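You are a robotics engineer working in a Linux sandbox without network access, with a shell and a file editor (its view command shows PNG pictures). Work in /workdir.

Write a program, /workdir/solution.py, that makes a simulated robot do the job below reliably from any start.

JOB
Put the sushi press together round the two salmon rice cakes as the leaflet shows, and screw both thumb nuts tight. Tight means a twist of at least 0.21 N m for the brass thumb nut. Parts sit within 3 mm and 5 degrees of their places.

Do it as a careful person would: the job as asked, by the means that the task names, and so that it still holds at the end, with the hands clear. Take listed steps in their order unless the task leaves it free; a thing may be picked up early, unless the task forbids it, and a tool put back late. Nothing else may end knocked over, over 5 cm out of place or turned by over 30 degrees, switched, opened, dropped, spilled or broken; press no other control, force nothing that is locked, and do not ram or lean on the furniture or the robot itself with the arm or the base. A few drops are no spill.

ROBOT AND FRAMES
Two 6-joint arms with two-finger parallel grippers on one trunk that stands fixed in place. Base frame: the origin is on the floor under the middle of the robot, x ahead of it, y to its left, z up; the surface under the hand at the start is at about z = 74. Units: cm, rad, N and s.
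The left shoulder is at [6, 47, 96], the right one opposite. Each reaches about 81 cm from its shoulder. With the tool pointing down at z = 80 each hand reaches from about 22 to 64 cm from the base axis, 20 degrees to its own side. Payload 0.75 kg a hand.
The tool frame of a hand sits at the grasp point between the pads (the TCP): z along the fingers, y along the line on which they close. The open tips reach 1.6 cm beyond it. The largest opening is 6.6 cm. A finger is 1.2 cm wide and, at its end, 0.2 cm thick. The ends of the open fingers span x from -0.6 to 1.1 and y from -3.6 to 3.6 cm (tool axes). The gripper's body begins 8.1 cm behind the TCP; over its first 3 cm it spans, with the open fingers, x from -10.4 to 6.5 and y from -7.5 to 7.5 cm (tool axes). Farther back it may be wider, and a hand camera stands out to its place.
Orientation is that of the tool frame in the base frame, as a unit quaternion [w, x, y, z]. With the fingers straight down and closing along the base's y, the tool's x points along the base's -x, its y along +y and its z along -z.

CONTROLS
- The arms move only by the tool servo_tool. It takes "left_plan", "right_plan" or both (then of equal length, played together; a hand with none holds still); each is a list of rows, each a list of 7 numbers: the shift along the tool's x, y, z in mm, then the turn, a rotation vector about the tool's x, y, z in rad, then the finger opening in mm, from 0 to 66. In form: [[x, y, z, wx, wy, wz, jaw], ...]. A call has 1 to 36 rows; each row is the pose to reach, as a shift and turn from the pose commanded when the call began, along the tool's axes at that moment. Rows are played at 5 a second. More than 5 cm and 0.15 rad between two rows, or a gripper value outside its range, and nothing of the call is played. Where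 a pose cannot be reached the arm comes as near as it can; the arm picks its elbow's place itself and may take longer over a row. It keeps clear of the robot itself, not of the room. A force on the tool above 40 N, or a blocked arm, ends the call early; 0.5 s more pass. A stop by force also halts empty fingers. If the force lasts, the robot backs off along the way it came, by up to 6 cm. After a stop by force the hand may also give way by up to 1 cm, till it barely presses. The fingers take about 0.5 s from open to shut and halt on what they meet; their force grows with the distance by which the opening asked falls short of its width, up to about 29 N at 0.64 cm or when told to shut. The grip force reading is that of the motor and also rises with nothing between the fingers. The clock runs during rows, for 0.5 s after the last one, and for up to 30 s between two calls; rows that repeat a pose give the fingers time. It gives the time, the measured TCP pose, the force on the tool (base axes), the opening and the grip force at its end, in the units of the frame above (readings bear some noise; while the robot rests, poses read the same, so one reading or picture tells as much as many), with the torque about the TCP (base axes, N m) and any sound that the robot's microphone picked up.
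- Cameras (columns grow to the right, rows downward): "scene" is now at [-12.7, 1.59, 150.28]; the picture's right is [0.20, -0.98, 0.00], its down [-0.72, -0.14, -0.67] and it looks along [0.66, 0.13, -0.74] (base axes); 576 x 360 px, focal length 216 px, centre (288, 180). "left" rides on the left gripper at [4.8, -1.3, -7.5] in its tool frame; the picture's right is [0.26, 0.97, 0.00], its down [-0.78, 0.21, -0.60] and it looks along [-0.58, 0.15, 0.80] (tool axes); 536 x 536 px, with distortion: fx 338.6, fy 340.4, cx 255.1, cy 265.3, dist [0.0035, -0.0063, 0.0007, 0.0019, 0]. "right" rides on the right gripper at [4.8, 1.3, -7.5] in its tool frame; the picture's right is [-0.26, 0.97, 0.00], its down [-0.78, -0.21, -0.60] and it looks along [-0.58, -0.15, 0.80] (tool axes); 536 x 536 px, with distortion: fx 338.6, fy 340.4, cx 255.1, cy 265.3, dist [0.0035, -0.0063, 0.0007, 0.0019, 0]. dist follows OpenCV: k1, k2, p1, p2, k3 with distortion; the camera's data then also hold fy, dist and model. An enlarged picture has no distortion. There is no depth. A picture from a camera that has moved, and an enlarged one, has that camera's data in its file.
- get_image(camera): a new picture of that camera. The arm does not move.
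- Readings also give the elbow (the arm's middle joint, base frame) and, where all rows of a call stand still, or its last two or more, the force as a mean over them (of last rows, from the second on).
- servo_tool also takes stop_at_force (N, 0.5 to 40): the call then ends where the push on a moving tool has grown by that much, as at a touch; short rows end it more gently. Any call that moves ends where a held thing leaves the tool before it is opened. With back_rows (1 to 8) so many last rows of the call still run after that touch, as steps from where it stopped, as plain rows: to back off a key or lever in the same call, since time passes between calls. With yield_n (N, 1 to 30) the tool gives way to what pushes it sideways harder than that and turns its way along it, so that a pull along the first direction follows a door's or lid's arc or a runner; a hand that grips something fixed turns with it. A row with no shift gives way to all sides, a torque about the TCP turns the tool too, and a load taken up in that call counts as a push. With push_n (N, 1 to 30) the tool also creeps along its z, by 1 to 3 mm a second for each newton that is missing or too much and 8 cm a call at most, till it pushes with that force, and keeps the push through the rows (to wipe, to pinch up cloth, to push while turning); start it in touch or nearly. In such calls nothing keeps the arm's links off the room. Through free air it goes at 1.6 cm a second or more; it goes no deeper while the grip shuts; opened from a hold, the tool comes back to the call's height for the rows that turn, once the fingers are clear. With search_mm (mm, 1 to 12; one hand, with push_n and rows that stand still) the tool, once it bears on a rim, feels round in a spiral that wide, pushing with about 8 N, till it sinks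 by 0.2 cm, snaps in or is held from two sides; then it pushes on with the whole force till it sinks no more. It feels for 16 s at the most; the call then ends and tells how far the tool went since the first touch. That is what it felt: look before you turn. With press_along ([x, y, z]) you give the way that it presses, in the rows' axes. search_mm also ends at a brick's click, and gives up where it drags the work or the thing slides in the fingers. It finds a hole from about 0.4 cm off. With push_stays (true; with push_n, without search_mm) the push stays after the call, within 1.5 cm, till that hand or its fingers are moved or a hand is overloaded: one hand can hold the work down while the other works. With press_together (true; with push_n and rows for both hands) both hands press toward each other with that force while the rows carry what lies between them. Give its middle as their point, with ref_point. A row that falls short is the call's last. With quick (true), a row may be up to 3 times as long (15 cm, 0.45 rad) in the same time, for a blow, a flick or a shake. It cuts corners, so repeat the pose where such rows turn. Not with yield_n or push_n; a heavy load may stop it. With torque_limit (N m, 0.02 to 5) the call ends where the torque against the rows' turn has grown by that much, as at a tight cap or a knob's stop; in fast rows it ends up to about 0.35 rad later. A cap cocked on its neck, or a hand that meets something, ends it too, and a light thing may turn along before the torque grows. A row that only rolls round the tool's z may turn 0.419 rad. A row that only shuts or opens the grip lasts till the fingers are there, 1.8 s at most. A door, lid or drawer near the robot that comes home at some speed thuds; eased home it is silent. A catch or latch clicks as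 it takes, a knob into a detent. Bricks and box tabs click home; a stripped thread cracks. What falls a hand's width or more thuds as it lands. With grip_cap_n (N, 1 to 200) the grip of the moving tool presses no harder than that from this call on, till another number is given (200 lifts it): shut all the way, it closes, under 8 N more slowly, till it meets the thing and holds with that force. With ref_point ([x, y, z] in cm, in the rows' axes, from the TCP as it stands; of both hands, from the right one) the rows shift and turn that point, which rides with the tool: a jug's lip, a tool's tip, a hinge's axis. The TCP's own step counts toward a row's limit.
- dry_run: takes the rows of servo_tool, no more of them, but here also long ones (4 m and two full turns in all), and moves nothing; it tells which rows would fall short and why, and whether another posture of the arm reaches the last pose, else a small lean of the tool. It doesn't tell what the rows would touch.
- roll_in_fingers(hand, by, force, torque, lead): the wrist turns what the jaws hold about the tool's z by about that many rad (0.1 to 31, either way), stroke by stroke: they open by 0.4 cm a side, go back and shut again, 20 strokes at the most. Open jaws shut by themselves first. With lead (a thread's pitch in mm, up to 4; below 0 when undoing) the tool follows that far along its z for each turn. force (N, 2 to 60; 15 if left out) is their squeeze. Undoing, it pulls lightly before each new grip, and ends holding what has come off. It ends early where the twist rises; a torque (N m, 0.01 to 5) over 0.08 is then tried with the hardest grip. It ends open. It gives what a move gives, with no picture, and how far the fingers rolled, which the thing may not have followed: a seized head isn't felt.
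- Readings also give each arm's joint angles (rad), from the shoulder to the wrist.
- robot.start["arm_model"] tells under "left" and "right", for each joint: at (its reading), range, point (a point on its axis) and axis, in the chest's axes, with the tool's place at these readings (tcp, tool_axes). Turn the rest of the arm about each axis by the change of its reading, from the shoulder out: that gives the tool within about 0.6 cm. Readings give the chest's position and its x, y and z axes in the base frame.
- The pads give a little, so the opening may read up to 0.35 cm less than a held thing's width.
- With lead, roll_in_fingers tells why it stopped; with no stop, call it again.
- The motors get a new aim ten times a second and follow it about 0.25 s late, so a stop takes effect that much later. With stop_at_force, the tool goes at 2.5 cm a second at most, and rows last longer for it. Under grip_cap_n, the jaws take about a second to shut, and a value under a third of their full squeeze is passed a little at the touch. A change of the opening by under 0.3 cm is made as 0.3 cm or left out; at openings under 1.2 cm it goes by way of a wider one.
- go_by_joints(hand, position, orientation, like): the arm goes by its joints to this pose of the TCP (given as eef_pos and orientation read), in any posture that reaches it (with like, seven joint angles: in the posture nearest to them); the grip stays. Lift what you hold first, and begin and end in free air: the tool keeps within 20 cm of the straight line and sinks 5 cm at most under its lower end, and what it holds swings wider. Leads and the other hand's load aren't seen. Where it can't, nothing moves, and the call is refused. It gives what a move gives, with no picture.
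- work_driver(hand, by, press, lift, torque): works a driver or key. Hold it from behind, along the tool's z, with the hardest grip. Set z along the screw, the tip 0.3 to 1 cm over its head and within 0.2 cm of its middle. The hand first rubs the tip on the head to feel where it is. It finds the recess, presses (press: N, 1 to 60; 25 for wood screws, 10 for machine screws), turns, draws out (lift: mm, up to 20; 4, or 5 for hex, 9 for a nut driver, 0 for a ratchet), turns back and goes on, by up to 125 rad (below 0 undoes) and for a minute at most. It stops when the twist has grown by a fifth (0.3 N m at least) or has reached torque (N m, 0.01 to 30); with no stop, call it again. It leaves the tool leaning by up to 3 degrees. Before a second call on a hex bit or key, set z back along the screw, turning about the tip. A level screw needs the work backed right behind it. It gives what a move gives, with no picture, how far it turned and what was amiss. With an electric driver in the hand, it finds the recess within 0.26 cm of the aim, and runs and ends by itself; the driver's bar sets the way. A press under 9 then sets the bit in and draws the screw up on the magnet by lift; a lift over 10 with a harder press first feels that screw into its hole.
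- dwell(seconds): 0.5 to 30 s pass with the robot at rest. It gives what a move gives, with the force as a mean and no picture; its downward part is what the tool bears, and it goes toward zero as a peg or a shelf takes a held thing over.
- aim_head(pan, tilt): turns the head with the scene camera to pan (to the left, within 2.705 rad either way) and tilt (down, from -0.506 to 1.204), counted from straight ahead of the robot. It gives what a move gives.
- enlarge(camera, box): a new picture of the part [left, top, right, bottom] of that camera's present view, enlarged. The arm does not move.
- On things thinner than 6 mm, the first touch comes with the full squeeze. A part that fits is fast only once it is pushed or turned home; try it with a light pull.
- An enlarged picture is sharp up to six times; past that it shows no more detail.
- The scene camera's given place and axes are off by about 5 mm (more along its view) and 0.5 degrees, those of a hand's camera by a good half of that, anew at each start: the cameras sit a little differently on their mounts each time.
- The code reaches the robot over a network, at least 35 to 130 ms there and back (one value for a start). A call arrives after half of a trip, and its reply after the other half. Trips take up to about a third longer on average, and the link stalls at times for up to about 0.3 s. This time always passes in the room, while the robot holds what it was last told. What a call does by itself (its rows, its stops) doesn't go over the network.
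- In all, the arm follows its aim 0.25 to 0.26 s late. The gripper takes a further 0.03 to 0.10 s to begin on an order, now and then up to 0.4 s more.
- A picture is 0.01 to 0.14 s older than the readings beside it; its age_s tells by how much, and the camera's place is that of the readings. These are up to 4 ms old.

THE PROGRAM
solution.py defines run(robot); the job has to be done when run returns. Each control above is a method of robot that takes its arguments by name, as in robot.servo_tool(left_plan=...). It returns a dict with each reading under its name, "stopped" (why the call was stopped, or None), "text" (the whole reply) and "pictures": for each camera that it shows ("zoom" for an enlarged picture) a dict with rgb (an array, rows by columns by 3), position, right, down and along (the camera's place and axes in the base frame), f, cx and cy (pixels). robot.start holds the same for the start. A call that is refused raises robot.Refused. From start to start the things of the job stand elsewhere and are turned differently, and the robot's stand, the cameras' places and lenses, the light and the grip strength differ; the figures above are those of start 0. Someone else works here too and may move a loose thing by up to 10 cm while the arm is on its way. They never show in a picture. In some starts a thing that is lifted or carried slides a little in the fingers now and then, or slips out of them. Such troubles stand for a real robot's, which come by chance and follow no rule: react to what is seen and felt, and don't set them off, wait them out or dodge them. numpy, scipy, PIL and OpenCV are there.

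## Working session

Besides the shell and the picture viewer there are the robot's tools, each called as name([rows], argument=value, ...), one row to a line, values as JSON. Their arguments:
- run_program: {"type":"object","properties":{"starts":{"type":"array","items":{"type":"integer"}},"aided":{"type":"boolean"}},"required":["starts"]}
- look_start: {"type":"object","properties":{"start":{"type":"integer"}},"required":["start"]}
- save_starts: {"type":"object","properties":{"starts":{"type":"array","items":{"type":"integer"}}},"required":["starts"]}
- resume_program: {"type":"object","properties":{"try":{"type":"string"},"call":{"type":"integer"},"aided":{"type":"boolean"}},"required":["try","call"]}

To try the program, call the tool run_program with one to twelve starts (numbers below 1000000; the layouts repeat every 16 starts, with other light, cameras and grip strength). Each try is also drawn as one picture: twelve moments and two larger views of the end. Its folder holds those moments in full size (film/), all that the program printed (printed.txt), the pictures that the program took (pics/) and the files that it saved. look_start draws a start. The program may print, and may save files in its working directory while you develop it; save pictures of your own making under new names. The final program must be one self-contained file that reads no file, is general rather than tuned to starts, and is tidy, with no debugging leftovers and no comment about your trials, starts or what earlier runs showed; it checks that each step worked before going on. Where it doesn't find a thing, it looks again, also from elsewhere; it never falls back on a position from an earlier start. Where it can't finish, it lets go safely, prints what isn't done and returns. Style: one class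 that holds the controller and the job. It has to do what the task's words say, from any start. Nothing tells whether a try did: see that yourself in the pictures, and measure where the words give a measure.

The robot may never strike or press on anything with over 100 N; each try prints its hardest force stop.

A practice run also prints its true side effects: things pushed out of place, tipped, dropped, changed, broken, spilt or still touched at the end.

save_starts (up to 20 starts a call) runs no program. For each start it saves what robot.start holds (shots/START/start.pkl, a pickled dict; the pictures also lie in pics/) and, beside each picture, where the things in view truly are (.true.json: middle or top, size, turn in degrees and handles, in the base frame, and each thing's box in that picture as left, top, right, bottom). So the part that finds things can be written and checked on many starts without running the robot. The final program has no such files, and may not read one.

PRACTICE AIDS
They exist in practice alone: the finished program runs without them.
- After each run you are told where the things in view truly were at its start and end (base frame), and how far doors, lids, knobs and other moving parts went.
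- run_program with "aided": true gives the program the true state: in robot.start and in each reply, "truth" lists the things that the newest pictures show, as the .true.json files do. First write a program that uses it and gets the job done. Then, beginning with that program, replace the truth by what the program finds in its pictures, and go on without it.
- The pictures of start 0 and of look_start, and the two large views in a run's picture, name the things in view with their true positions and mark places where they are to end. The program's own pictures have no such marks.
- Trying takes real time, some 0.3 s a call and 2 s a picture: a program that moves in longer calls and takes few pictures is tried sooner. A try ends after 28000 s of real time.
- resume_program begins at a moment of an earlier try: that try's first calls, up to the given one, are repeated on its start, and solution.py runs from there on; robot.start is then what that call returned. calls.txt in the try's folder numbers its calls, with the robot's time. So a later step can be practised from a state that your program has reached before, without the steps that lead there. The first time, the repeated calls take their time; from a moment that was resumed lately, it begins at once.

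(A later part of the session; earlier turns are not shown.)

```bash
cd /workdir/dev; sed -n 1,380p p6_job.py
```

```text
from p5_plan import *  # DEV
# ---------------------------------------------------------------- the job

SURVEY_AREAS = [(22, 84, -50, 64), (22, 80, 8, 60), (24, 72, -18, 28), (22, 80, -44, -2)]
CAKE_GRIP, SPINNING_GRIP, FULL_GRIP = 2.5, 8, 200
STROKE, NUT_TORQUE = 1.5 * np.pi, 0.31
LOOKOUTS = [(36, 3), (56, 3), (36, 32), (56, 32), (36, -26), (56, -26)]
MOST_STEPS, MOST_TROUBLES = 80, 16
# How far a held part may have shifted along and turned about the tool's axes since it was last seen.
STEADY, SHAKEN = (0.08, 0.04, 0.08, 0.01, 0.02, 0.01), (0.12, 0.05, 0.15, 0.015, 0.04, 0.015)
CARRIED, SLID = (0.3, 0.1, 0.3, 0.04, 0.1, 0.05), (0.4, 0.05, 0.4, 0.02, 0.15, 0.02)
# The same for a thing that is not held, in the room's axes.
MOVED, JOLTED = (0.6, 0.6, 0, 0, 0, 0.08), (0.2, 0.2, 0.08, 0.015, 0.015, 0.03)
DROPPED_IN, ON_STUD = (0.15, 0.15, 0.25, 0.03, 0.03, 0.03), (0.06, 0.06, 0.15, 0.005, 0.005, 0.001)


class SushiPressJob:
    def __init__(self, robot):
        self.robot = robot
        self.arms = [new_arm(robot.start, hand) for hand in HANDS]
        self.head = Record(T=None, white=None)
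        self.things, self.overview = [], []
        self.troubles, self.finished = 0, False
        self.take_readings(robot.start)

    # ------------------------------------------------------------ moving

    def call(self, control, **arguments):
        reply = getattr(self.robot, control)(**arguments)
        if "left_eef_pos" in reply:
            self.take_readings(reply)
        return reply

    def take_readings(self, reply):
        for arm in self.arms:
            before = forward(arm, arm.q)[0]
            T = pose_in(reply, arm.name)
            arm.q = joints_for(arm, T, np.array(reply[arm.name + "_joint angles"])[JOINTS])[0]
            arm.width = reply[arm.name + "_width"]
            arm.wrench = np.r_[reply[arm.name + "_ft_force"], reply[arm.name + "_ft_torque"]]
            step = difference(T, before)
            travel = np.sqrt(length(step[:3]) + 15 * length(step[3:]))
            add_doubt(arm, 0.03 * travel, 0.001 * travel)
            if arm.load is not None:
                arm.load.T = tool_of(arm) @ arm.hold

    @staticmethod
    def commands_for(arm, path, wound):
        """Poses to command so that the tool, which trails by its joints' friction, follows the path."""
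        q = arm.q
        lag = q - joints_for(arm, arm.command, q)[0]
        commands = []
        for T in path:
            middle, half = friction_band(arm, q)
            if not wound:
                lag = np.clip(lag, middle - half - 0.002, middle + half + 0.002)
            aim, miss = readings_for(arm, T, q)
            if miss > 1.5:
                raise RuntimeError(f"the {arm.name} hand cannot reach")
            edge = middle - np.sign(aim - q) * half
            wanted = np.where(aim > q, np.minimum(lag, edge), np.maximum(lag, edge))
            lag, q = lag + np.clip(np.abs(aim - q) / 0.002, 0, 1) * (wanted - lag), aim
            commands.append(forward(arm, q - lag)[0])
        return commands

    def send(self, arms, commands, **options):
        """Plays lists of commanded poses, one list an arm and all of one length."""
        rows, previous = [], [arm.command for arm in arms]
        for poses in zip(*commands):
            steps = [difference(T, before) for T, before in zip(poses, previous)]
            count = 1 + int(max(max(length(step[:3]) / 4.5, length(step[3:]) / 0.14) for step in steps))
            rows += [[nudged(T, step * (i + 1) / count) for T, step in zip(previous, steps)] for i in range(count)]
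            previous = poses
        for first in range(0, len(rows), 36):
            plans = {}
            for i, arm in enumerate(arms):
                relative = [inverse(arm.command) @ row[i] for row in rows[first:first + 36]]
                plans[arm.name + "_plan"] = [[*map(float, 10 * T[:3, 3]), *map(float, rotvec_of(T)), 10.0 * arm.jaw]
                                             for T in relative]
            reply = self.call("servo_tool", **plans, **options)
            for arm, T in zip(arms, rows[first:first + 36][-1]):
                arm.command = T
                if reply["stopped"] or f"{arm.name} hand out of reach" in reply["text"]:
                    arm.command = forward(arm, arm.q - friction_band(arm, arm.q)[0] * (not reply["stopped"]))[0]
            if reply["stopped"]:
                raise RuntimeError(reply["stopped"])

    def follow(self, arms, paths, wound=False):
        count = max(map(len, paths))
        self.send(arms, [self.commands_for(arm, path + path[-1:] * (count - len(path)), wound) for arm, path in zip(arms, paths)])
        for arm in arms:
            if arm.load is not None and arm.width < 0.5:
                raise RuntimeError(f"the {arm.load.name} has slipped out")

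    def move(self, arm, *waypoints, step=2.0):
        self.follow([arm], [line_of_poses([tool_of(arm), *waypoints], step) + [waypoints[-1]]])

    def settle(self, arm, T, tolerance=0.06, slack=0.0):
        """Corrects the tool until it reads within tolerance of T. Its height may be off by slack more."""
        for _ in range(7):
            now = tool_of(arm)
            aim = shifted(T, Z * np.clip(now[2, 3] - T[2, 3], -slack, slack))
            off = difference(aim, now)
            if max(length(off[:3]), 8 * length(off[3:])) < tolerance:
                return True
            self.follow([arm], [line_of_poses([now, aim], 1.0)], wound=True)
        return False

    def set_jaw(self, arm, opening, **options):
        arm.jaw = min(opening, FULL_OPENING)
        self.send([arm], [[arm.command] * 4], **options)

    def other(self, arm):
        return without(self.arms, arm)[0]

    def outermost_first(self):
        """The arms in the order in which they can leave: an empty hand before a full one, a high one before a low one."""
        return sorted(self.arms, key=lambda arm: (arm.load is not None, -tool_of(arm)[2, 3]))

    def moving_bulk(self, arm):
        load = [] if arm.load is None else [new_thing(arm.load.name, arm.hold)]
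        return bulk(gripper_things(np.eye(4), arm.width if load else max(arm.width, arm.jaw)) + load)

    def travel(self, arm, T, margin=2.2):
        fixed = bulk(without(self.things, arm.load) + arm_things(self.other(arm)))
        waypoints = route(arm, T, self.moving_bulk(arm), fixed, margin)
        if not waypoints:
            raise RuntimeError(f"the {arm.name} hand has no clear way")
        self.move(arm, *waypoints, step=3.0 if arm.load is None else 2.0)

    def park(self, arm):
        if not is_parked(arm):
            self.travel(arm, parked(arm))
            self.go_to_park(arm)

    def go_to_park(self, arm):
        """Goes by the joints, through free air only. After that the commanded pose is known exactly."""
        T = parked(arm)
        self.call("go_by_joints", hand=arm.name, position=T[:3, 3].tolist(), like=np.insert(posture_for(arm, T), 2, 0).tolist(),
                  orientation=np.roll(Rotation.from_matrix(T[:3, :3]).as_quat(), 1).tolist())
        arm.command = T

    def lower(self, arm, T, firmness=0.55, step=0.3):
        """Goes down to T in small corrected steps, and gives the height that is left where something stops it.

        The arm is a spring: it gives up, and stops pressing, when its command has run ahead by firmness (cm).
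        """
        pressed = 0.0
        while (left := tool_of(arm)[2, 3] - T[2, 3]) > 0.06:
            if pressed >= firmness:
                self.follow([arm], [[tool_of(arm)]])
                break
            self.follow([arm], [[shifted(T, Z * max(0, left - step))]], wound=True)
            progress = left - tool_of(arm)[2, 3] + T[2, 3]
            pressed = max(0.0, pressed + np.clip(left, 0.2, step) - progress)
        return left

    # ------------------------------------------------------------ looking

    def lens(self, name, camera):
        """A view that only serves to tell where things would show."""
        return new_view(self.robot.start["pictures"][name], camera)

    def picture(self, owner, camera, things, target=None):
        """A view from the head or an arm; with target points, enlarged round them."""
        name = getattr(owner, "name", "scene")
        if target is None:
            picture = self.call("get_image", camera=name)["pictures"][name]
        else:
            lens = self.lens(name, camera)
            pixels = project(lens, target)[0]
            half = np.maximum(np.ptp(pixels, axis=0) / 2, lens.size / 12)
            middle = np.clip((pixels.min(axis=0) + pixels.max(axis=0)) / 2, lens.size / 12, lens.size * 11 / 12)
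            box = np.r_[np.maximum(middle - half, 0), np.minimum(middle + half, lens.size)]
            picture = self.call("enlarge", camera=name, box=[int(value) for value in box])["pictures"]["zoom"]
        view = new_view(picture, camera)
        owner.white = table_white(view, things, owner.white)
        view.odds = colour_odds(view.rgb, owner.white)
        return view

    def calibrate_mount(self, arm):
        """Finds where the hand's camera truly sits, from the fingertips in its picture."""
        arm.white = None
        T = tool_of(arm)
        camera, fingers = Record(T=T @ arm.mount), arm_things(arm)[:2]
        view = self.picture(arm, camera, fingers)
        free = freedom([camera], camera.T[:3, 3], covariance_of([0.2, 0.2, 0.45, 0.005, 0.005, 0.005], camera.T[:3, :3]))
        align_coarsely([view], fingers, fingers, free)
        fit([view], fingers, fingers, [free], (12, 8, 5, 4))
        if min(finger.support for finger in fingers) > 0.6:
            arm.mount = inverse(T) @ camera.T

    @property
    def base(self):
        return next(thing for thing in self.things if thing.name == "base")

    def riders(self):
        return [thing for thing in self.things if thing.seat is not None]

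    def loose(self):
        return [thing for thing in self.things if thing.seat is None and thing.name != "base"]

    def group_of(self, thing):
        return [thing] + (self.riders() if thing.name == "base" else [])

    def put_base_at(self, T):
        group = self.group_of(self.base)
        place(group, [T @ inverse(self.base.T) @ thing.T for thing in group])

    def table_freedoms(self, subjects, shift, swing):
        return [freedom(self.group_of(thing), middle_of(thing), on_table(shift, swing)) for thing in subjects if thing.seat is None]

    def rider_freedoms(self, subjects):
        """Lets each seated part use the play that it has in its seat."""
        freedoms = []
        for thing in subjects:
            if thing.seat is not None:
                home = self.home_of(thing, thing.seat)
                freedoms.append(freedom([thing], home[:3, 3], covariance_of(PLAY[thing.name], home[:3, :3])))
                freedoms[-1].total = difference(thing.T, home)
        return freedoms

    def open_seats(self):
        return without(SEATS, *(thing.seat for thing in self.riders()))

    def is_missing(self, name):
        return sum(thing.name == name for thing in self.things) < WANTED[name]

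    def is_on_base(self, thing):
        return plate_gaps(self.base.T[None], thing)[0] < 0

    def home_of(self, thing, seat):
        """The pose at which a part is home. For a nut that is anywhere along the thread."""
        home = self.base.T @ seat.local
        sunk = np.clip(home[2, 3] - thing.T[2, 3], 0, THREAD_LENGTH) * (seat.name == "nut")
        return nearest_like(thing.model, shifted(home, -Z * sunk), thing.T)

    def off_home(self, thing, seat):
        return mismatch(thing.model, thing.T, self.home_of(thing, seat))

    def forget(self, thing):
        self.things = without(self.things, thing)

    def take_overview(self):
        self.overview = [self.picture(self.head, self.head, self.things, np.array(list(product(area[:2], area[2:], (TABLE_Z, 82)))))
                         for area in SURVEY_AREAS]

    def find_standing(self, names):
        for name in names:
            while self.is_missing(name):
                thing = find(name, [resting_pose(name, 0, PLATTER_TOP * (name == "cake"))], self.overview, self.things)
                if thing.merit < 0.5:
                    break
                self.things.append(thing)

    def first_scan(self):
        """Finds the things as they stand at the start, and with them where the head camera truly is."""
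        self.take_overview()
        self.find_standing(WANTED)
        if self.things:
            head = freedom([self.head], self.head.T[:3, 3], covariance_of([0.6] * 3 + [0.009] * 3))
            fit(self.overview, self.things, self.things, [head] + self.table_freedoms(self.things, 1.0, 0.1), (5, 3, 3))

    def find_base_again(self):
        """Tries the base, with what rides on it, where it was and wherever else its colours show."""
        base, views, tried = self.base, self.overview, []
        places = likely_places(views[0], "base", [resting_pose("base")], without(self.things, *self.group_of(base)), 3)
        for T in [base.T] + [nearest_like(base.model, T, base.T) for T in places]:
            self.put_base_at(T)
            fit(views, [base], self.things, self.table_freedoms([base], 1.0, 0.2), (11, 8, 5, 3))
            tried.append((base.support, base.T))
        support, T = max(tried, key=lambda entry: entry[0])
        self.put_base_at(T)
        if support < 0.4:
            self.things = self.loose()
            raise RuntimeError("the base is not to be seen")

    def scan(self):
        """Follows the things with the head camera, and forgets the parts that are no longer where they were."""
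        self.take_overview()
        views = self.overview
        fit(views, self.things, self.things, self.table_freedoms(self.things, 0.5, 0.05))
        if self.base.support < 0.7:
            self.find_base_again()
            fit(views, self.things, self.things, self.table_freedoms(self.things, 0.5, 0.05))
        doubtful = [thing for thing in without(self.things, self.base) if thing.seen > 20 and thing.support < 0.8]
        for thing in doubtful:
            if thing.seat is not None:
                track(views, [thing], self.things, middle_of(thing), covariance_of(JOLTED))
            if thing.support < 0.65 or (thing.seat is not None and self.off_home(thing, thing.seat) > 0.45):
                self.forget(thing)
        self.find_standing(BYSTANDERS)
        self.things += [thing for thing in doubtful if thing.name in BYSTANDERS and self.is_missing(thing.name)]

    def search(self, name, thoroughly):
        """Seeks a thing with a hand's camera: where the head guesses it to be and, with thoroughly, all over the table."""
        seats = [seat for seat in self.open_seats() if seat.name == name and not self.is_missing("base")]
        homes = [self.base.T @ seat.local for seat in seats]
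        guess = find_anyhow(name, self.overview, self.things, homes)
        for target in [guess] * int(guess.merit > 0.3) + [new_thing(name, flat_pose(x, y, 0)) for x, y in LOOKOUTS] * thoroughly:
            arms = sorted(self.arms, key=lambda arm: -arm.side * target.T[1, 3])
            arm = next((arm for arm in arms if self.watch_from_aside(arm, target)), None)
            if arm is None:
                continue
            self.look(arm)
            view = self.picture(arm, Record(T=tool_of(arm) @ arm.mount), self.things)
            self.park(arm)
            thing = find_anyhow(name, [view] + self.overview, self.things, homes)
            self.note("search", name, thing.merit, thing.T[:3, 3], np.degrees(tilt_of(thing.T)), DEBUG); DEBUG.clear()  # DEV
            if thing.merit > 0.6:
                thing.seat = next((seat for seat in seats if self.off_home(thing, seat) < 0.4), None)
                self.things.append(thing)
                return True
        return False

    def look(self, arm, part=None, spread=None, helpers=False):
        """Fits the arm's error and the things near to what its camera sees; with helpers, the other cameras too.

        part may be off by spread: along the tool's axes if it is held, else along the room's.
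        """
        if arm.load is not None and arm.load.name == "cake":
            arm.load.model = cake_model(np.where(np.abs(arm.hold[1, :2]) > 0.7, arm.width, CAKE_SIDE))
        arms = [arm, self.other(arm)] if helpers and not is_parked(self.other(arm)) else [arm]
        hands = {a.name: arm_things(a) for a in self.arms}
        everything = self.things + hands["left"] + hands["right"]
        target = None if part is None else middle_of(part) + max(part.model.reach + 3, 6) * np.r_[np.eye(3), -np.eye(3)]
        views, hand_freedoms = [], []
        for a in arms:
            camera = Record(T=tool_of(a) @ a.mount)
            views.append(self.picture(a, camera, everything, None if a is arm else target))
            hand_freedoms.append(hand_freedom(a, [camera] + hands[a.name] + [a.load] * (a.load is not None)))
        subjects = [thing for thing in self.things if length(middle_of(thing) - tool_of(arm)[:3, 3]) < 35 or thing.name == "base"]
        standing = without(subjects, part)
        if not standing:
            return
        for view, free in zip(views, hand_freedoms):
            if np.trace(free.covariance[:3, :3]) > 0.15 ** 2:
                align_coarsely([view], standing, everything, free)
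        if helpers:
            views.append(self.picture(self.head, self.head, everything, target))
        freedoms = hand_freedoms + self.table_freedoms(standing, 0.15, 0.015)
        if part is not None:
            fit(views, standing, everything, freedoms, (9, 5))
            if helpers and self.base.seen > 100 and self.base.support < 0.7:
                track(views, self.group_of(self.base), everything, middle_of(self.base), on_table(0.5, 0.03))
            held = part is arm.load
            freedoms.append(track(views, [part], everything, carry(tool_of(arm), PAD) if held else middle_of(part),
                                  covariance_of(spread, tool_of(arm)[:3, :3] if held else np.eye(3))))
        fit(views, subjects, everything, freedoms + self.rider_freedoms(standing))
        for a, free in zip(arms, hand_freedoms):
            learn_from(a, free)
        if arm.load is not None:
            arm.hold = inverse(tool_of(arm)) @ arm.load.T

    def watch_from_aside(self, arm, part, keep_clear=()):
        """Brings the arm to where its camera sees most of the part. Tells whether there is such a place."""
        worker, arm.jaw = arm_things(self.other(arm)), FULL_OPENING
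        things, mover, places = self.things + worker, gripper_bulk(FULL_OPENING), []
        fixed = bulk(things + list(keep_clear))
        known = information(self.lens("scene", self.head), part, things) + np.diag([10, 10, 10, 200, 200, 200])
        for T in watching_poses(arm, middle_of(part) - Z):
            if gap_between(mover, T, fixed, 4) >= 4 and np.isfinite(strain(arm, T)):
                doubt = np.diag(np.linalg.inv(known + information(self.lens(arm.name, Record(T=T @ arm.mount)), part, things)))
                places.append((np.log(doubt @ np.repeat([1, part.model.reach ** 2 / 4], 3)) + 0.2 * strain(arm, T), T))
        for _, T in sorted(places, key=lambda place: place[0]):
            if route(arm, T, mover, fixed, 3.5):
                self.travel(arm, T, 3.5)
                return True
        return False

    # ------------------------------------------------------------ handling

    def approach(self, arm, thing, grip):
        """Brings the open fingers before the thing, looking at it twice on the way."""
        arm.jaw, start = FULL_OPENING, thing.T
        self.travel(arm, within_reach(arm, thing.T @ grip @ pose((1.5, 0, -LOOK_BACK))))
        for back in (4.0, None):
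            self.look(arm)
            if thing.support < 0.7 and thing.name != "base":
                self.look(arm, thing, MOVED, helpers=True)
```

```bash
cd /workdir/dev; sed -n 381,740p p6_job.py
```

```text
            if thing.support < 0.55 or thing.seen < 10 or mismatch(thing.model, thing.T, start) > 1.5:
                if thing.name != "base":
                    self.forget(thing)
                raise RuntimeError(f"the {thing.name} is not where it was")
            if back:
                self.move(arm, thing.T @ grip @ pose(-Z * back))

    def take(self, way):
        arm, thing, grip = way.arm, way.thing, way.grip
        arm.tried.append(thing.T @ grip.T)
        self.approach(arm, thing, grip.T)
        T = thing.T @ grip.T
        self.set_jaw(arm, way.opening)
        if way.opening < grip.width + 1:
            self.move(arm, T @ pose(-Z * 3), step=1.0)
            self.settle(arm, T @ pose(-Z * 3), 0.1, 0.15)
        self.move(arm, T @ pose(-Z * 2), T @ pose(-Z * 0.5), step=1.0)
        self.settle(arm, T @ pose(-Z * 0.5), 0.2, 0.3)
        if self.lower(arm, T) > 0.35:
            raise RuntimeError(f"the fingers met something above the {thing.name}")
        self.settle(arm, T, 0.17, 0.1)
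        hold = inverse(tool_of(arm)) @ thing.T
        hold[1, 3] -= carry(hold, carry(grip.T, PAD))[1]
        self.set_jaw(arm, 0, grip_cap_n=CAKE_GRIP if thing.name == "cake" else FULL_GRIP)
        self.set_jaw(arm, 0)
        if not -0.3 < grip.width - arm.width < (1.1 if thing.name == "cake" else 0.5):
            raise RuntimeError(f"the grip on the {thing.name} failed")
        arm.load, arm.hold, thing.seat, thing.T = thing, hold, None, tool_of(arm) @ hold
        self.look(arm, thing, SHAKEN, helpers=True)
        if thing.seen > 25 and thing.support < 0.5:
            arm.load = None
            self.forget(thing)
            raise RuntimeError(f"the {thing.name} is not in the fingers as planned")
        self.move(arm, shifted(tool_of(arm), Z * 1.5), step=1.0)

    def aim_for(self, arm, goal, height=0.0):
        """The tool's pose that has the held part this high above the goal."""
        return shifted(nearest_like(arm.load.model, goal, arm.load.T) @ inverse(arm.hold), Z * height)

    def let_go(self, arm, way_out):
        """Opens the fingers as far as there is room, and draws them away in corrected steps."""
        part, arm.load, T = arm.load, None, tool_of(arm)
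        part.model = MODELS[part.name]
        self.set_jaw(arm, best_opening(CAKE_SIDE if part.name == "cake" else arm.width + 0.1, T, bulk(self.things), [0])[0])
        for distance in (0.4, 1.0, 2.0, 4.0):
            self.move(arm, within_reach(arm, shifted(T, way_out * distance)), step=1.0)

    def spot_for(self, arm):
        """The nearest free spot on the table where the arm can leave what it holds, upright if possible."""
        part, others, grip = arm.load, without(self.things, arm.load), Record(T=inverse(arm.hold))
        fixed, opened = bulk(others), gripper_bulk(arm.width + 1.0)
        for tilt in sorted(release_tilts(part.name)):
            spots = np.array([T for spot in free_spots(part.name, tilt, others, headings(8))
                              for T in (like_poses(part.model, spot) if tilt else [spot])]).reshape(-1, 4, 4)
            costs = holding_costs(arm, [grip], spots, 3.0)[:, 0] + 0.1 * np.linalg.norm(spots[:, :3, 3] - part.T[:3, 3], axis=1)
            for i in np.argsort(costs)[:40]:
                if np.isfinite(costs[i]) and gap_between(opened, spots[i] @ grip.T, fixed, 1, False) > 0.8:
                    return spots[i]
        raise RuntimeError(f"no room to put the {part.name} down")

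    def set_down(self, arm, spot):
        thing = arm.load
        self.travel(arm, shifted(spot @ inverse(arm.hold), Z * 2.5))
        self.watch_load(arm, CARRIED)
        self.lower(arm, self.aim_for(arm, spot, -0.6))
        self.let_go(arm, -tool_of(arm)[:3, 2])
        spot = nearest_like(thing.model, spot, thing.T)
        thing.T = nudged(spot, difference(thing.T, spot) * [1, 1, 0, 0, 0, 1])

    def put_down(self, way):
        """Moves a thing to a free spot on the table."""
        if way is None:
            raise RuntimeError("no way to move a part on")
        self.take(way)
        self.set_down(way.arm, way.goal)

    def goal_of(self, seat):
        """Where a part has to go in. That follows the long boards' slots where these guide it."""
        shift = swing = 0.0
        if seat.name in ("short board", "block"):
            places = [carry(inverse(self.base.T), thing.T[:3, 3]) for thing in self.riders() if thing.name == "long board"]
            shift = np.mean([x for x, _, _ in places])
            swing = np.mean([-(x - shift) / y for x, y, _ in places]) * (1.0 if seat.name == "short board" else 0.5)
        return self.base.T @ shifted(seat.local @ flat_pose(0, 0, swing, 0), X * shift)

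    def watch_load(self, arm, spread=STEADY):
        """Measures how the held part sits in the fingers, searching farther where it seems to have slid."""
        self.look(arm, arm.load, spread, helpers=True)
        if arm.load.support < 0.65:
            self.look(arm, arm.load, SLID, helpers=True)

    def line_up(self, arm, seat, height):
        """Brings the held part over its seat by what the cameras see."""
        for _ in range(4):
            self.settle(arm, self.aim_for(arm, self.goal_of(seat), height), 0.08, 0.25)
            self.watch_load(arm)
            if arm.load.support < 0.5:
                raise RuntimeError(f"the {seat.name} is not in the fingers as it was")
            off = difference(self.aim_for(arm, self.goal_of(seat), height), tool_of(arm))
            if length(off[:2]) < 0.15 and abs(off[2]) < 0.4 and length(off[3:]) < 0.015:
                return

    def sinks_to(self, arm, seat, height, dither):
        """Lowers the held part, and tells whether it got there without catching or pushing a board aside."""
        left = self.lower(arm, shifted(self.aim_for(arm, self.goal_of(seat), height), dither))
        self.watch_load(arm, SHAKEN)
        off = mismatch(arm.load.model, arm.load.T, shifted(self.goal_of(seat), Z * height))
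        leaning = [max(np.hypot(*thing.T[:2, 2]), 0.55 - thing.support) for thing in self.riders()
                   if thing.name == "long board" and thing.seen > 40]
        self.note("sink", height, "left", left, "off", off, np.array(leaning))  # DEV
        return left < 0.25 and off < 0.4 and max(leaning, default=0) < 0.05

    def insert(self, arm, seat):
        """Lowers the held part into its seat. Where it catches, it is lifted and tried again."""
        stages = [seat.entry - 0.45, seat.drop] if seat.entry > 2 else [seat.drop]
        for attempt in range(7):
            self.line_up(arm, seat, seat.entry + 0.7)
            dither = turn(Z * 2.4 * attempt) @ X * 0.03 * max(0, attempt - 2)
            if all(self.sinks_to(arm, seat, height, dither) for height in stages):
                return self.line_up(arm, seat, seat.drop) if seat.name == "cake" else None
            self.move(arm, self.aim_for(arm, self.goal_of(seat), seat.entry + 1.0), step=0.7)
        raise RuntimeError(f"the {seat.name} does not go in")

    def fit_part(self, way, seat):
        arm, part = way.arm, way.thing
        self.take(way)
        self.travel(arm, shifted(way.goal @ inverse(arm.hold), Z * (seat.entry + 2.5)))
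        self.watch_from_aside(self.other(arm), part)
        self.watch_load(arm, CARRIED)
        self.insert(arm, seat)
        self.let_go(arm, Z)
        self.set_jaw(arm, FULL_OPENING)
        part.T = self.home_of(part, seat)
        self.look(arm, part, DROPPED_IN, helpers=True)
        self.note("seated", difference(part.T, self.home_of(part, seat)) * [1, 1, 1, 57, 57, 57], part.support)  # DEV
        if part.support < 0.5 or self.off_home(part, seat) > 0.33:
            if part.support < 0.7:
                self.forget(part)
            raise RuntimeError(f"the {seat.name} did not go home")
        part.seat = seat

    def twist(self, arm, nut, angle, pitch=0.0, wound=False):
        """Turns the tool clockwise about the nut's axis, and gives the torque with which it then holds."""
        step = -angle * np.r_[Z * pitch / (2 * np.pi), Z]
        path = [nudged(tool_of(arm), step * share, nut.T[:3, 3]) for share in np.linspace(0, 1, 2 + int(abs(angle) / 0.135))[1:]]
        self.follow([arm], [path + path[-1:] * 3], wound)
        return -arm.wrench[3:] @ forward(arm, arm.q)[0][:3, 2]

    def turn_home(self, arm, nut, friction):
        """One slow stroke. Tells whether the torque rose to that of a tight nut."""
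        self.set_jaw(arm, 0, grip_cap_n=FULL_GRIP)
        missing = NUT_TORQUE
        while missing > 0 and roll_of(arm) > -2.7:
            missing = NUT_TORQUE + friction - self.twist(arm, nut, np.clip(missing, 0.04, 0.27), THREAD_PITCH, True)
            self.note("turn", arm.q[5], arm.width, NUT_TORQUE - missing)  # DEV
        return missing <= 0

    def screw_down(self, nut):
        """Spins the nut down its stud with a light grip, stroke by stroke, and tightens it by the wrist's torque."""
        def grip(height):
            line = nut.T[:3, 3] - arm.shoulder
            return tool_pose(nut.T[:3, 3] + Z * (0.75 + height), np.arctan2(line[1], line[0]) + STROKE / 2, 0, TURNING_PAD)

        arm = min(self.arms, key=lambda arm: holding_costs(arm, TURNING_GRIPS, [nut.T], 4.0).min())
        self.travel(arm, within_reach(arm, grip(4)))
        self.set_jaw(arm, 4.4)
        sweep = [thing for yaw in headings(12) for thing in gripper_things(tool_of(arm) @ flat_pose(0, 0, yaw, 2), arm.width)]
        self.watch_from_aside(self.other(arm), nut, sweep)
        self.look(arm, nut, ON_STUD, helpers=True)
        self.move(arm, grip(1.5), grip(0.2), step=0.7)
        frictions = []
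        for _ in range(16):
            self.look(arm, nut, ON_STUD, helpers=True)
            sunk = (self.base.T @ nut.seat.local)[2, 3] - nut.T[2, 3]
            self.note("nut", sunk, nut.support, np.array(frictions))  # DEV
            if nut.support < 0.4:
                raise RuntimeError("the nut is not on its stud")
            self.settle(arm, grip(0), 0.08, 0.05)
            self.set_jaw(arm, 0, grip_cap_n=SPINNING_GRIP)
            self.set_jaw(arm, 0)
            if abs(arm.width - 2 * NUT_RADIUS) > 0.4:
                raise RuntimeError("the grip on the nut failed")
            if sunk < THREAD_LENGTH - 0.16:
                frictions.append(self.twist(arm, nut, STROKE, THREAD_PITCH))
            else:
                nut.tight = self.turn_home(arm, nut, np.clip(np.median(frictions or 0.05), 0.02, 0.12))
            self.set_jaw(arm, 4.4)
            if nut.tight:
                return self.move(arm, within_reach(arm, shifted(tool_of(arm), Z * 4)), step=1.0)
            self.twist(arm, nut, roll_of(arm) - STROKE / 2)
        raise RuntimeError("the nut does not get tight")

    # ------------------------------------------------------------ steps

    def way_to_table(self, part, station, keep_clear=()):
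        seat = part.seat or next(seat for seat in self.open_seats() if seat.name == part.name)
        return way_to_table(self.arms, part, seat, station, without(self.things, part), keep_clear)

    def slide_base(self, path):
        """Slides the base along the path, each hand holding one post."""
        base = self.base
        holds = []
        for arm in self.arms:
            post = max((pose(X * x) for x in (POST_X, -POST_X)), key=lambda T: arm.side * (base.T @ T)[1, 3])
            costs = holding_costs(arm, POST_GRIPS, [T @ post for T in path], 1.0).max(axis=0) + grip_costs(POST_GRIPS)
            fixed, opened = bulk(self.things), gripper_bulk(4.0)
            for k in np.argsort(costs)[:30]:
                costs[k] += tightness(gap_between(opened, base.T @ post @ POST_GRIPS[k].T, fixed, 1.0), 1.0) - 100
            holds.append(post @ POST_GRIPS[int(np.argmin(costs))].T)
            self.approach(arm, base, holds[-1])
            self.set_jaw(arm, 4.0)
        for arm, hold in zip(self.arms, holds):
            self.move(arm, base.T @ hold, step=1.0)
            self.settle(arm, base.T @ hold, 0.15, 0.3)
            self.set_jaw(arm, 0, grip_cap_n=FULL_GRIP)
            if abs(arm.width - 2 * POST_RADIUS) > 0.5:
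                raise RuntimeError("the grip on a post failed")
        self.follow(self.arms, [[T @ hold for T in path] for hold in holds])
        for _ in range(2):
            self.follow(self.arms, [[path[-1] @ hold] for hold in holds], wound=True)
        self.put_base_at(path[-1])
        for arm in self.arms:
            self.set_jaw(arm, 4.0)
            self.move(arm, tool_of(arm) @ pose(-Z * 7), step=1.5)

    def fill(self, seat):
        goals, grips = like_poses(MODELS[seat.name], self.goal_of(seat)), grips_for(seat)
        parts = [thing for thing in self.loose() if thing.name == seat.name]
        parts = list(filter(self.is_on_base, parts)) or parts
        ways = [best_way(self.arms, part, goals, np.zeros(len(goals)), grips, without(self.things, part), seat.entry + 2.5,
                         seat.drop) for part in parts]
        way = min(filter(None, ways), key=lambda way: way.cost, default=None)
        self.note("way", seat.name, way and (way.arm.name, way.cost, way.grip.cost))  # DEV
        if way is not None and way.cost < 12:
            return self.fit_part(way, seat)
        relays = [self.way_to_table(part, self.base.T) for part in parts]
        relay = min(filter(None, relays), key=lambda way: way.cost, default=None)
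        self.note("relay", relay and (relay.arm.name, relay.cost, relay.goal[:3, 3]))  # DEV
        if way is not None and (relay is None or way.cost < relay.cost + 3):
            return self.fit_part(way, seat)
        self.put_down(relay)

    def prepare(self):
        for arm in self.arms:
            self.go_to_park(arm)
        self.call("aim_head", pan=0.08, tilt=0.86)
        self.head.T = camera_pose(self.call("get_image", camera="scene")["pictures"]["scene"])
        for arm in self.arms:
            self.calibrate_mount(arm)

    def take_stock(self):
        """Looks over the table with the hands out of the way, and seeks whatever is missing."""
        for arm in self.outermost_first():
            self.park(arm)
        if self.is_missing("base"):
            self.first_scan()
        else:
            self.scan()
        for name in ["base", "platter", *RESTS]:
            while self.is_missing(name):
                needed = name == "base" or name in [seat.name for seat in self.open_seats()[:1]]
                if not self.search(name, needed):
                    if not needed:
                        break
                    self.troubles += MOST_TROUBLES // 3
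                    raise RuntimeError(f"a {name} is not to be found")

    def slack_nuts(self):
        return [thing for thing in self.riders() if thing.name == "nut" and not thing.tight]

    def in_the_way(self, seat):
        """The parts on the base that belong to later steps and keep the seat from being filled, the latest first."""
        later = list(RESTS)[list(RESTS).index(seat.name) + 1:]
        return [thing for name in reversed(later) for thing in self.things
                if thing.name == name and self.is_on_base(thing) and (name != "cake" or thing.seat is None)]

    def next_step(self):
        self.take_stock()
        seats = self.open_seats()
        if self.slack_nuts():
            return self.screw_down(self.slack_nuts()[0])
        if not seats:
            self.finished = True
            return
        for part in self.in_the_way(seats[0])[:1]:
            if part.tight:
                raise RuntimeError(f"a {seats[0].name} is out of place under the nuts")
            return self.put_down(self.way_to_table(part, self.base.T))
        slide = best_slide(self.arms, self.base, seats, self.loose())
        if slide is None:
            self.fill(seats[0])
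        elif slide.blockers:
            swept = [new_thing("base", T) for T in slide.path[::3] + slide.path[-1:]]
            self.put_down(self.way_to_table(slide.blockers[0], slide.path[-1], swept))
        else:
            self.slide_base(slide.path)

    # ------------------------------------------------------------ troubles

    def attempt(self, action, *arguments):
        """Does an action, and tells whether it went through."""
        try:
            action(*arguments)
            return True
        except (RuntimeError, ValueError, self.robot.Refused) as trouble:
            print(f"Trouble: {trouble}.")
            self.trouble(trouble)  # DEV
            return False

    def free_hand(self, arm):
        """Sets down what the hand still holds, and takes the hand up and away."""
        self.set_jaw(arm, arm.jaw)
        if arm.load is not None and arm.width < 0.5:
            self.forget(arm.load)
            arm.load = None
        if arm.load is not None:
            self.move(arm, within_reach(arm, shifted(tool_of(arm), Z * 5)), step=1.0)
            self.set_down(arm, self.spot_for(arm))
        elif not is_parked(arm):
            self.set_jaw(arm, max(arm.jaw, arm.width + 0.6))
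            self.move(arm, within_reach(arm, tool_of(arm) @ pose(-Z * 4)), step=1.0)
        self.park(arm)

    def abandon(self, arm):
        """The last resort: lowers what the hand holds onto whatever is below it, and leaves straight up."""
        if arm.load is not None:
            self.attempt(self.lower, arm, shifted(tool_of(arm), -Z * 25))
            self.forget(arm.load)
            arm.load = None
        self.set_jaw(arm, arm.width + 1.0)
        self.send([arm], [line_of_poses([arm.command, shifted(arm.command, Z * max(0, 98 - arm.command[2, 3]))], 2.0)])
        self.go_to_park(arm)

    def clear_hands(self):
        busy = self.outermost_first()
        for action in (self.free_hand, self.free_hand, self.free_hand, self.abandon):
            busy = [arm for arm in busy if not self.attempt(action, arm)]

    def work(self):
        for _ in range(MOST_STEPS):
            if not self.attempt(self.next_step):
                self.troubles += 1
                self.clear_hands()
            if self.finished:
                return print("The press is together, and both nuts are tight.")
            if self.troubles >= MOST_TROUBLES:
                break
        self.clear_hands()
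        undone = [f"fitting a {seat.name}" for seat in self.open_seats()] + ["tightening a nut"] * len(self.slack_nuts())
        print("Not done:", ", ".join(undone or ["the last check"]))

    def run(self):
        self.prepare()
        self.work()


def run(robot):
    SushiPressJob(robot).run()
```

```bash
cd /workdir/dev; cat ed.py; cat t_state.py; cat t_sim.py; cat devjob.py
```

```text
def sub(f,a,b,cnt=1):
    s=open(f).read(); assert a in s,(f,a); open(f,'w').write(s.replace(a,b,cnt))
def between(f,a,b,new):
    s=open(f).read(); i=s.index(a); j=s.index(b,i) if b else len(s); open(f,'w').write(s[:i]+new+s[j:])
"""loads the state after a snapshot into the kinematic stand-in"""
from t_sim import *
import devjob,glob
def state(run,n):
    run=glob.glob(f'/workdir/runs/{run}*')[0]
    j=S(Record(start=pickle.load(open(f'{run}/start.pkl','rb')),Refused=KeyError))
    b,pics,truth,after=pickle.load(open(f'{run}/snap/{n}.pkl','rb'))
    vars(j).update(devjob.loads(after)); j.truth=truth
    for t in j.things: t.model=MODELS[t.name]
    return j
"""kinematic stand-in for the robot: tests planning and routes on the true layouts"""
from t_plan import layout
from p6_job import *
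import pickle,sys,time,traceback
np.set_printoptions(linewidth=200,precision=1,suppress=True)
class S(SushiPressJob):
    rows=0; worst=0; loud=False
    def note(s,*a): pass
    def trouble(s,e): print([f.name for f in traceback.extract_tb(e.__traceback__)][2:],end=' ')
    def call(s,control,**k): return {'stopped':None}
    def go_to_park(s,a): a.q=posture_for(a,parked(a)); a.command=parked(a)
    def follow(s,arms,paths,wound=False,**k):
        s.rows+=max(map(len,paths))
        for a,p in zip(arms,paths):
            for T in p:
                q,miss=readings_for(a,T,a.q)
                if miss>0.3: print(f'MISS({a.name[0]} {miss:.1f} {q})',end=' ')
                if miss>1.5: raise RuntimeError('cannot reach')
                s.worst=max(s.worst,np.abs(q-a.q).max()); a.q=q
            a.command=tool_of(a)
            if a.load is not None: a.load.T=tool_of(a)@a.hold
    def set_jaw(s,a,o,**k):
        a.jaw=min(o,FULL_OPENING); a.width=a.jaw if o else s.expect
    def take(s,way): s.expect=way.grip.width; super().take(way)
    def put_down(s,w):
        if w: 
            tl=lambda T:np.degrees(np.arccos(-T[2,2]))*np.sign(-T[2,0])
            print(f'[{w.thing.name} {w.arm.name[0]} c={w.cost:.1f} {np.degrees(tilt_of(w.thing.T)):.0f}->{np.degrees(tilt_of(w.goal)):.0f} w{w.grip.width:.1f}+{w.opening-w.grip.width:.1f} tool {tl(w.thing.T@w.grip.T):.0f}->{tl(w.goal@w.grip.T):.0f}]',end=' ')
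        super().put_down(w)
        if 30<np.degrees(tilt_of(w.thing.T))<50: w.thing.T=flat_pose(*w.thing.T[:2,3],0.3)
        if 120<np.degrees(tilt_of(w.thing.T))<140: w.thing.T=flat_pose(*w.thing.T[:2,3],yaw_of(w.thing.T),0)@resting_pose(w.thing.name,90)
    def slide_base(s,path):
        s.expect=1.7; T=s.base.T; super().slide_base(path); print('SLIDE',s.base.T[:2,3],end=' ')
    def look(s,*a,**k):
        for t in s.things: t.support,t.seen=1,100
    def scan(s,*a,**k): pass
    def lower(s,arm,T,*a,**k):
        s.follow([arm],[[T]]); return 0
    def screw_down(s,nut): nut.tight=True
    def fit_part(s,w,seat):
        print(f'{seat.name[:3]} {w.arm.name[0]} {w.cost:.1f}+{w.opening-w.grip.width:.1f}',end='; '); super().fit_part(w,seat)
    def watch_from_aside(s,*a):
        r=super().watch_from_aside(*a)
        if not r: print('NOWATCH',end=' ')
        return r
def new(l):
    j=S(Record(start=pickle.load(open(f'/workdir/shots/{l}/start.pkl','rb')),Refused=KeyError)); j.things=layout(l); j.head.T=camera_pose(j.robot.start['pictures']['scene'])
    for a in j.arms: j.go_to_park(a)
    return j
if __name__=='__main__':
  for l in map(int,sys.argv[1:]):
    t0=time.time(); print('\n',l,end=' '); j=new(l); j.work()
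    print('rows',j.rows,'jump',round(j.worst,2),'time',round(time.time()-t0,1))
"""development wrapper: logs calls, fits and notes; snapshots each look for offline replay"""
import re,sys,os,time,traceback,pickle,copy,io
sys.path.insert(0,'/workdir/dev')
import p6_job, p3_find, dbg
from p6_job import *
p6_job.MOST_TROUBLES=10; DROPS=[]; SEED=0; LATE=False
np.set_printoptions(linewidth=200,precision=2,suppress=True)
IDS={id(m):('m',n) for n,m in MODELS.items()}|{id(x):('s',i) for i,x in enumerate(SEATS)}
class Pk(pickle.Pickler):
    def persistent_id(s,o): return IDS.get(id(o))
class Un(pickle.Unpickler):
    def persistent_load(s,p): return MODELS[p[1]] if p[0]=='m' else SEATS[p[1]]
def dumps(o):
    b=io.BytesIO(); Pk(b).dump(o); return b.getvalue()
def loads(b): return Un(io.BytesIO(b)).load()
def pack(p): return {**p,'rgb':cv2.imencode('.png',p['rgb'],[cv2.IMWRITE_PNG_COMPRESSION,1])[1]}
def unpack(p): return {**p,'rgb':cv2.imdecode(p['rgb'],1)}
OWN=('rng','carries','drops','robot','odd','part','f','n','t0','rt','steps','tc','truth','last_fit','pics','out','feed','overview')
class Dev(SushiPressJob):
    verbose=True; out='ov'; feed=None
    def __init__(s,robot):
        s.f=open('notes.txt','w'); os.makedirs('ov',exist_ok=True); os.makedirs('snap',exist_ok=True); s.setup()
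        pickle.dump({k:v for k,v in robot.start.items()},open('start.pkl','wb'))
        super().__init__(robot)
        s.rng=np.random.default_rng(int(abs(robot.start['left_eef_pos'][0])*1000)+SEED); s.carries={}
        s.drops=[(n,int(s.rng.integers(1,1+c))) for n,c in (g[s.rng.integers(len(g))] for g in DROPS)]; s.note('drops',s.drops)
    def setup(s):
        s.odd=set(); s.n=0; s.t0=time.time(); s.rt=0; s.steps=[]; s.tc=0; s.truth=None; s.pics=[]
        def fit_(views,subjects,things,freedoms,*a):
            m=p3_find.fit(views,subjects,things,freedoms,*a); s.last_fit=(views,m,freedoms); return m
        p6_job.fit=fit_
    def note(s,*a):
        print(f'[{s.n} t={s.rt:.0f} w={time.time()-s.t0:.0f}]',*[round(float(x),3) if isinstance(x,(float,np.floating)) else x for x in a],file=s.f,flush=True)
    def call(s,control,**k):
        if s.feed is not None:
            if control not in('get_image','enlarge'): raise KeyboardInterrupt('replay wants to move')
            return {'pictures':{n:unpack(p) for n,p in s.feed.pop(0).items()}}
        t=time.time()
        try: r=super().call(control,**k)
        except s.robot.Refused as e: s.n+=1; s.note('REFUSED',control,e); raise
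        s.tc+=time.time()-t; s.n+=1; s.rt=r.get('time',s.rt)
        if control in('get_image','enlarge'): s.pics.append(r['pictures'])
        if r.get('truth'): s.truth=r['truth']
        if r.get('truth'): s.track_truth(r['truth'])
        text=' | '.join(l for l in r['text'].split('\n') if not l.startswith(('left_','right_','chest','head','time','truth')))
        key=re.sub(r'[-0-9.]+','#',text)
        if control not in('get_image','enlarge') and (key not in s.odd or r.get('stopped') or 'sound' in text or 'heard' in text or 'command' in text): s.odd.add(key); s.note('TEXT',control,text[:600])
        return r
    def trouble(s,e):
        s.note('TROUBLE',e,[f.name for f in traceback.extract_tb(e.__traceback__) if 'devjob' not in f.filename][2:])
        if isinstance(e,ValueError): s.note('EXC',traceback.format_exc())
    def first_scan(s):
        s.snapped('first_scan',(),{}); s.overlay('scan'); s.note('first',len(s.things),[d for d in p3_find.DEBUG if not d[1] or d[1][0][0]<0.7]); p3_find.DEBUG.clear()
    def search(s,name,th):
        s.note('>> search',name,th); pickle.dump((dumps(s.state()),[dict(rgb=v.rgb.astype(np.float16),focal=v.focal,centre=v.centre,size=v.size) for v in s.overview],s.truth),open(f'snap/search{s.n}.pkl','wb'))
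        r=super().search(name,th)
        if not r: s.note('search failed',p3_find.DEBUG); p3_find.DEBUG.clear()
        return r
    def track_truth(s,truth):
        for t in truth:
            if t['tilt']>20 and (t['name'],round(t['tilt']/20)) not in s.odd: s.odd.add((t['name'],round(t['tilt']/20))); s.note('TILTED',t['name'],t['centre'],t['yaw'],t['tilt'])
    def follow(s,arms,paths,wound=False,**k):
        before=[tool_of(a) for a in arms]
        super().follow(arms,paths,wound,**k)
        for a,p,b in zip(arms,paths,before):
            s.steps.append((s.n,a.name,len(p),wound,difference(p[-1],b),difference(tool_of(a),p[-1]),a.q.copy(),a.q-joints_for(a,a.command,a.q)[0],a.wrench))
            if s.verbose: s.note('   mv',a.name[0],len(p),'want',difference(p[-1],b)[:3],'err',difference(tool_of(a),p[-1])[:3],np.degrees(difference(tool_of(a),p[-1])[3:]).round(1),'F',a.wrench[:3].round(0))
    def overlay(s,tag):
        views,m,fr=s.last_fit
        ims=[dbg.overlay(v,None,m) for v in views]
        ims=[cv2.resize(i,None,fx=536/i.shape[0],fy=536/i.shape[0],interpolation=cv2.INTER_AREA) if i.shape[0]>536 else i for i in ims]
        cv2.imwrite(f'{s.out}/{s.n:04d}_{tag}.jpg',np.hstack([np.pad(i,((0,536-i.shape[0]),(0,0),(0,0))) for i in ims])[...,::-1])
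    def state(s): return {k:v for k,v in vars(s).items() if k not in OWN}
    def snapped(s,name,a,k):
        b=dumps((s.state(),name,a,k)); s.pics=[]
        try: return getattr(SushiPressJob,name)(s,*a,**k)
        finally:
            if s.feed is None: pickle.dump((b,[{n:pack(p) for n,p in d.items()} for d in s.pics],s.truth,dumps(s.state())),open(f'snap/{s.n}.pkl','wb'))
    def look(s,arm,part=None,*a,**k):
        r=s.snapped('look',(arm,part,*a),k); s.overlay('look')
        fr=s.last_fit[2]; f=lambda x:(x.total[:3],np.degrees(x.total[3:]).round(1))
        s.note('look',arm.name[0],'hand',*f(fr[0]),*(('part',*f([x for x in fr if x.bodies[0] is part][-1]),round(part.support,2),int(part.seen)) if part is not None else ()),
               *(('obs',*f(fr[1])) if k.get('helpers') else ()),' '.join(f'{t.name[:2]}{t.support:.1f}' for t in s.things if t.seen>10 and t.support<0.75))
        return r
    def scan(s,*a,**k):
        r=s.snapped('scan',a,k); s.overlay('scan')
        s.note('scan',len(s.things),' '.join(f'{t.name[:2]}{t.support:.2f}' for t in s.things if t.support<0.85),p3_find.DEBUG if s.things and len(p3_find.DEBUG)<8 else ''); p3_find.DEBUG.clear()
        return r
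    def load_state(s,run,n):
        "the state after snapshot n of that run"
        vars(s).update(loads(pickle.load(open(f'/workdir/runs/{run}/snap/{n}.pkl','rb'))[3]))
        s.n=n
        for t in s.things: t.model=MODELS[t.name]
    def travel(s,arm,T,margin=2.2):
        if arm.load is not None and DROPS and (not LATE or plate_gaps(s.base.T[None],new_thing(arm.load.name,T@arm.hold))[0]<0):
            name=arm.load.name; s.carries[name]=s.carries.get(name,0)+1
            if (name,s.carries[name]) in s.drops:
                fixed=bulk(without(s.things,arm.load)+arm_things(s.other(arm)))
                path=line_of_poses([tool_of(arm),*route(arm,T,s.moving_bulk(arm),fixed,margin)],2.0)
                k=max(1,len(path)-s.rng.integers(1,9)) if LATE else min(len(path)-1,s.rng.integers(5,16)); tip=path[k]
                for _ in range(0 if LATE else 20):
                    c=path[k]@pose(R=turn(s.rng.uniform(-1,1,3)*[0.4,0.7,0]))
                    if np.isfinite(strain(arm,c)) and gap_between(s.moving_bulk(arm),c,fixed,1)>0.5: tip=c; break
                s.follow([arm],[path[:k+1]+line_of_poses([path[k],tip],2.0)])
                s.note('DROP',name,arm.load.T[:3,3]); s.set_jaw(arm,arm.width+2.5); s.set_jaw(arm,0)
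                if s.truth: s.note('LANDED',[(t['centre'],t['yaw'],t['tilt']) for t in s.truth if name.split()[0] in t['name']])
                raise RuntimeError('practice drop of '+name)
        super().travel(arm,T,margin)
    def set_jaw(s,arm,o,**k):
        super().set_jaw(arm,o,**k)
        if o==0: s.note('grip',arm.name,arm.width)
for name in 'take put_down fit_part slide_base screw_down line_up lower free_hand'.split():
    def wrap_(name=name):
        orig=getattr(SushiPressJob,name)
        def f(s,*a,**k):
            s.note('>>',name,*[getattr(x,'name',x if isinstance(x,float) else '') for x in a]); return orig(s,*a,**k)
        setattr(Dev,name,f)
    wrap_()
def replay(run,n,quiet=False):
    b,pics,truth,after=pickle.load(open(f'/workdir/runs/{run}/snap/{n}.pkl','rb')); st,name,a,k=loads(b)
    j=Dev.__new__(Dev); j.f=io.StringIO() if quiet else sys.stdout; j.setup(); vars(j).update(st); j.feed=pics; j.n=n; j.out='/tmp/ov'; os.makedirs(j.out,exist_ok=True)
    j.robot=Record(start=pickle.load(open(f'/workdir/runs/{run}/start.pkl','rb'))); j.truth=truth
    j.part=a[1] if len(a)>1 else None
    getattr(j,name)(*a,**k); return j
def run(robot,script=None):
    j=Dev(robot)
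    try: (script or Dev.run)(j)
    except BaseException as e:
        j.note('EXC',traceback.format_exc()); print('EXC',repr(e))
    finally:
        j.note('end'); pickle.dump(j.steps,open('steps.pkl','wb'))
def resume(run_,n,then=lambda j:j.work()):
    def script(j): j.load_state(run_,n); then(j)
    def go(robot):
        robot.start=pickle.load(open(f'/workdir/runs/{run_}/start.pkl','rb')); run(robot,script)
    return go
if __name__=='__main__':
    import glob
    r=glob.glob(f'/workdir/runs/{int(sys.argv[1]):03d}_*')[0].split('/')[-1]
    for n in sys.argv[2:]: replay(r,int(n))
```

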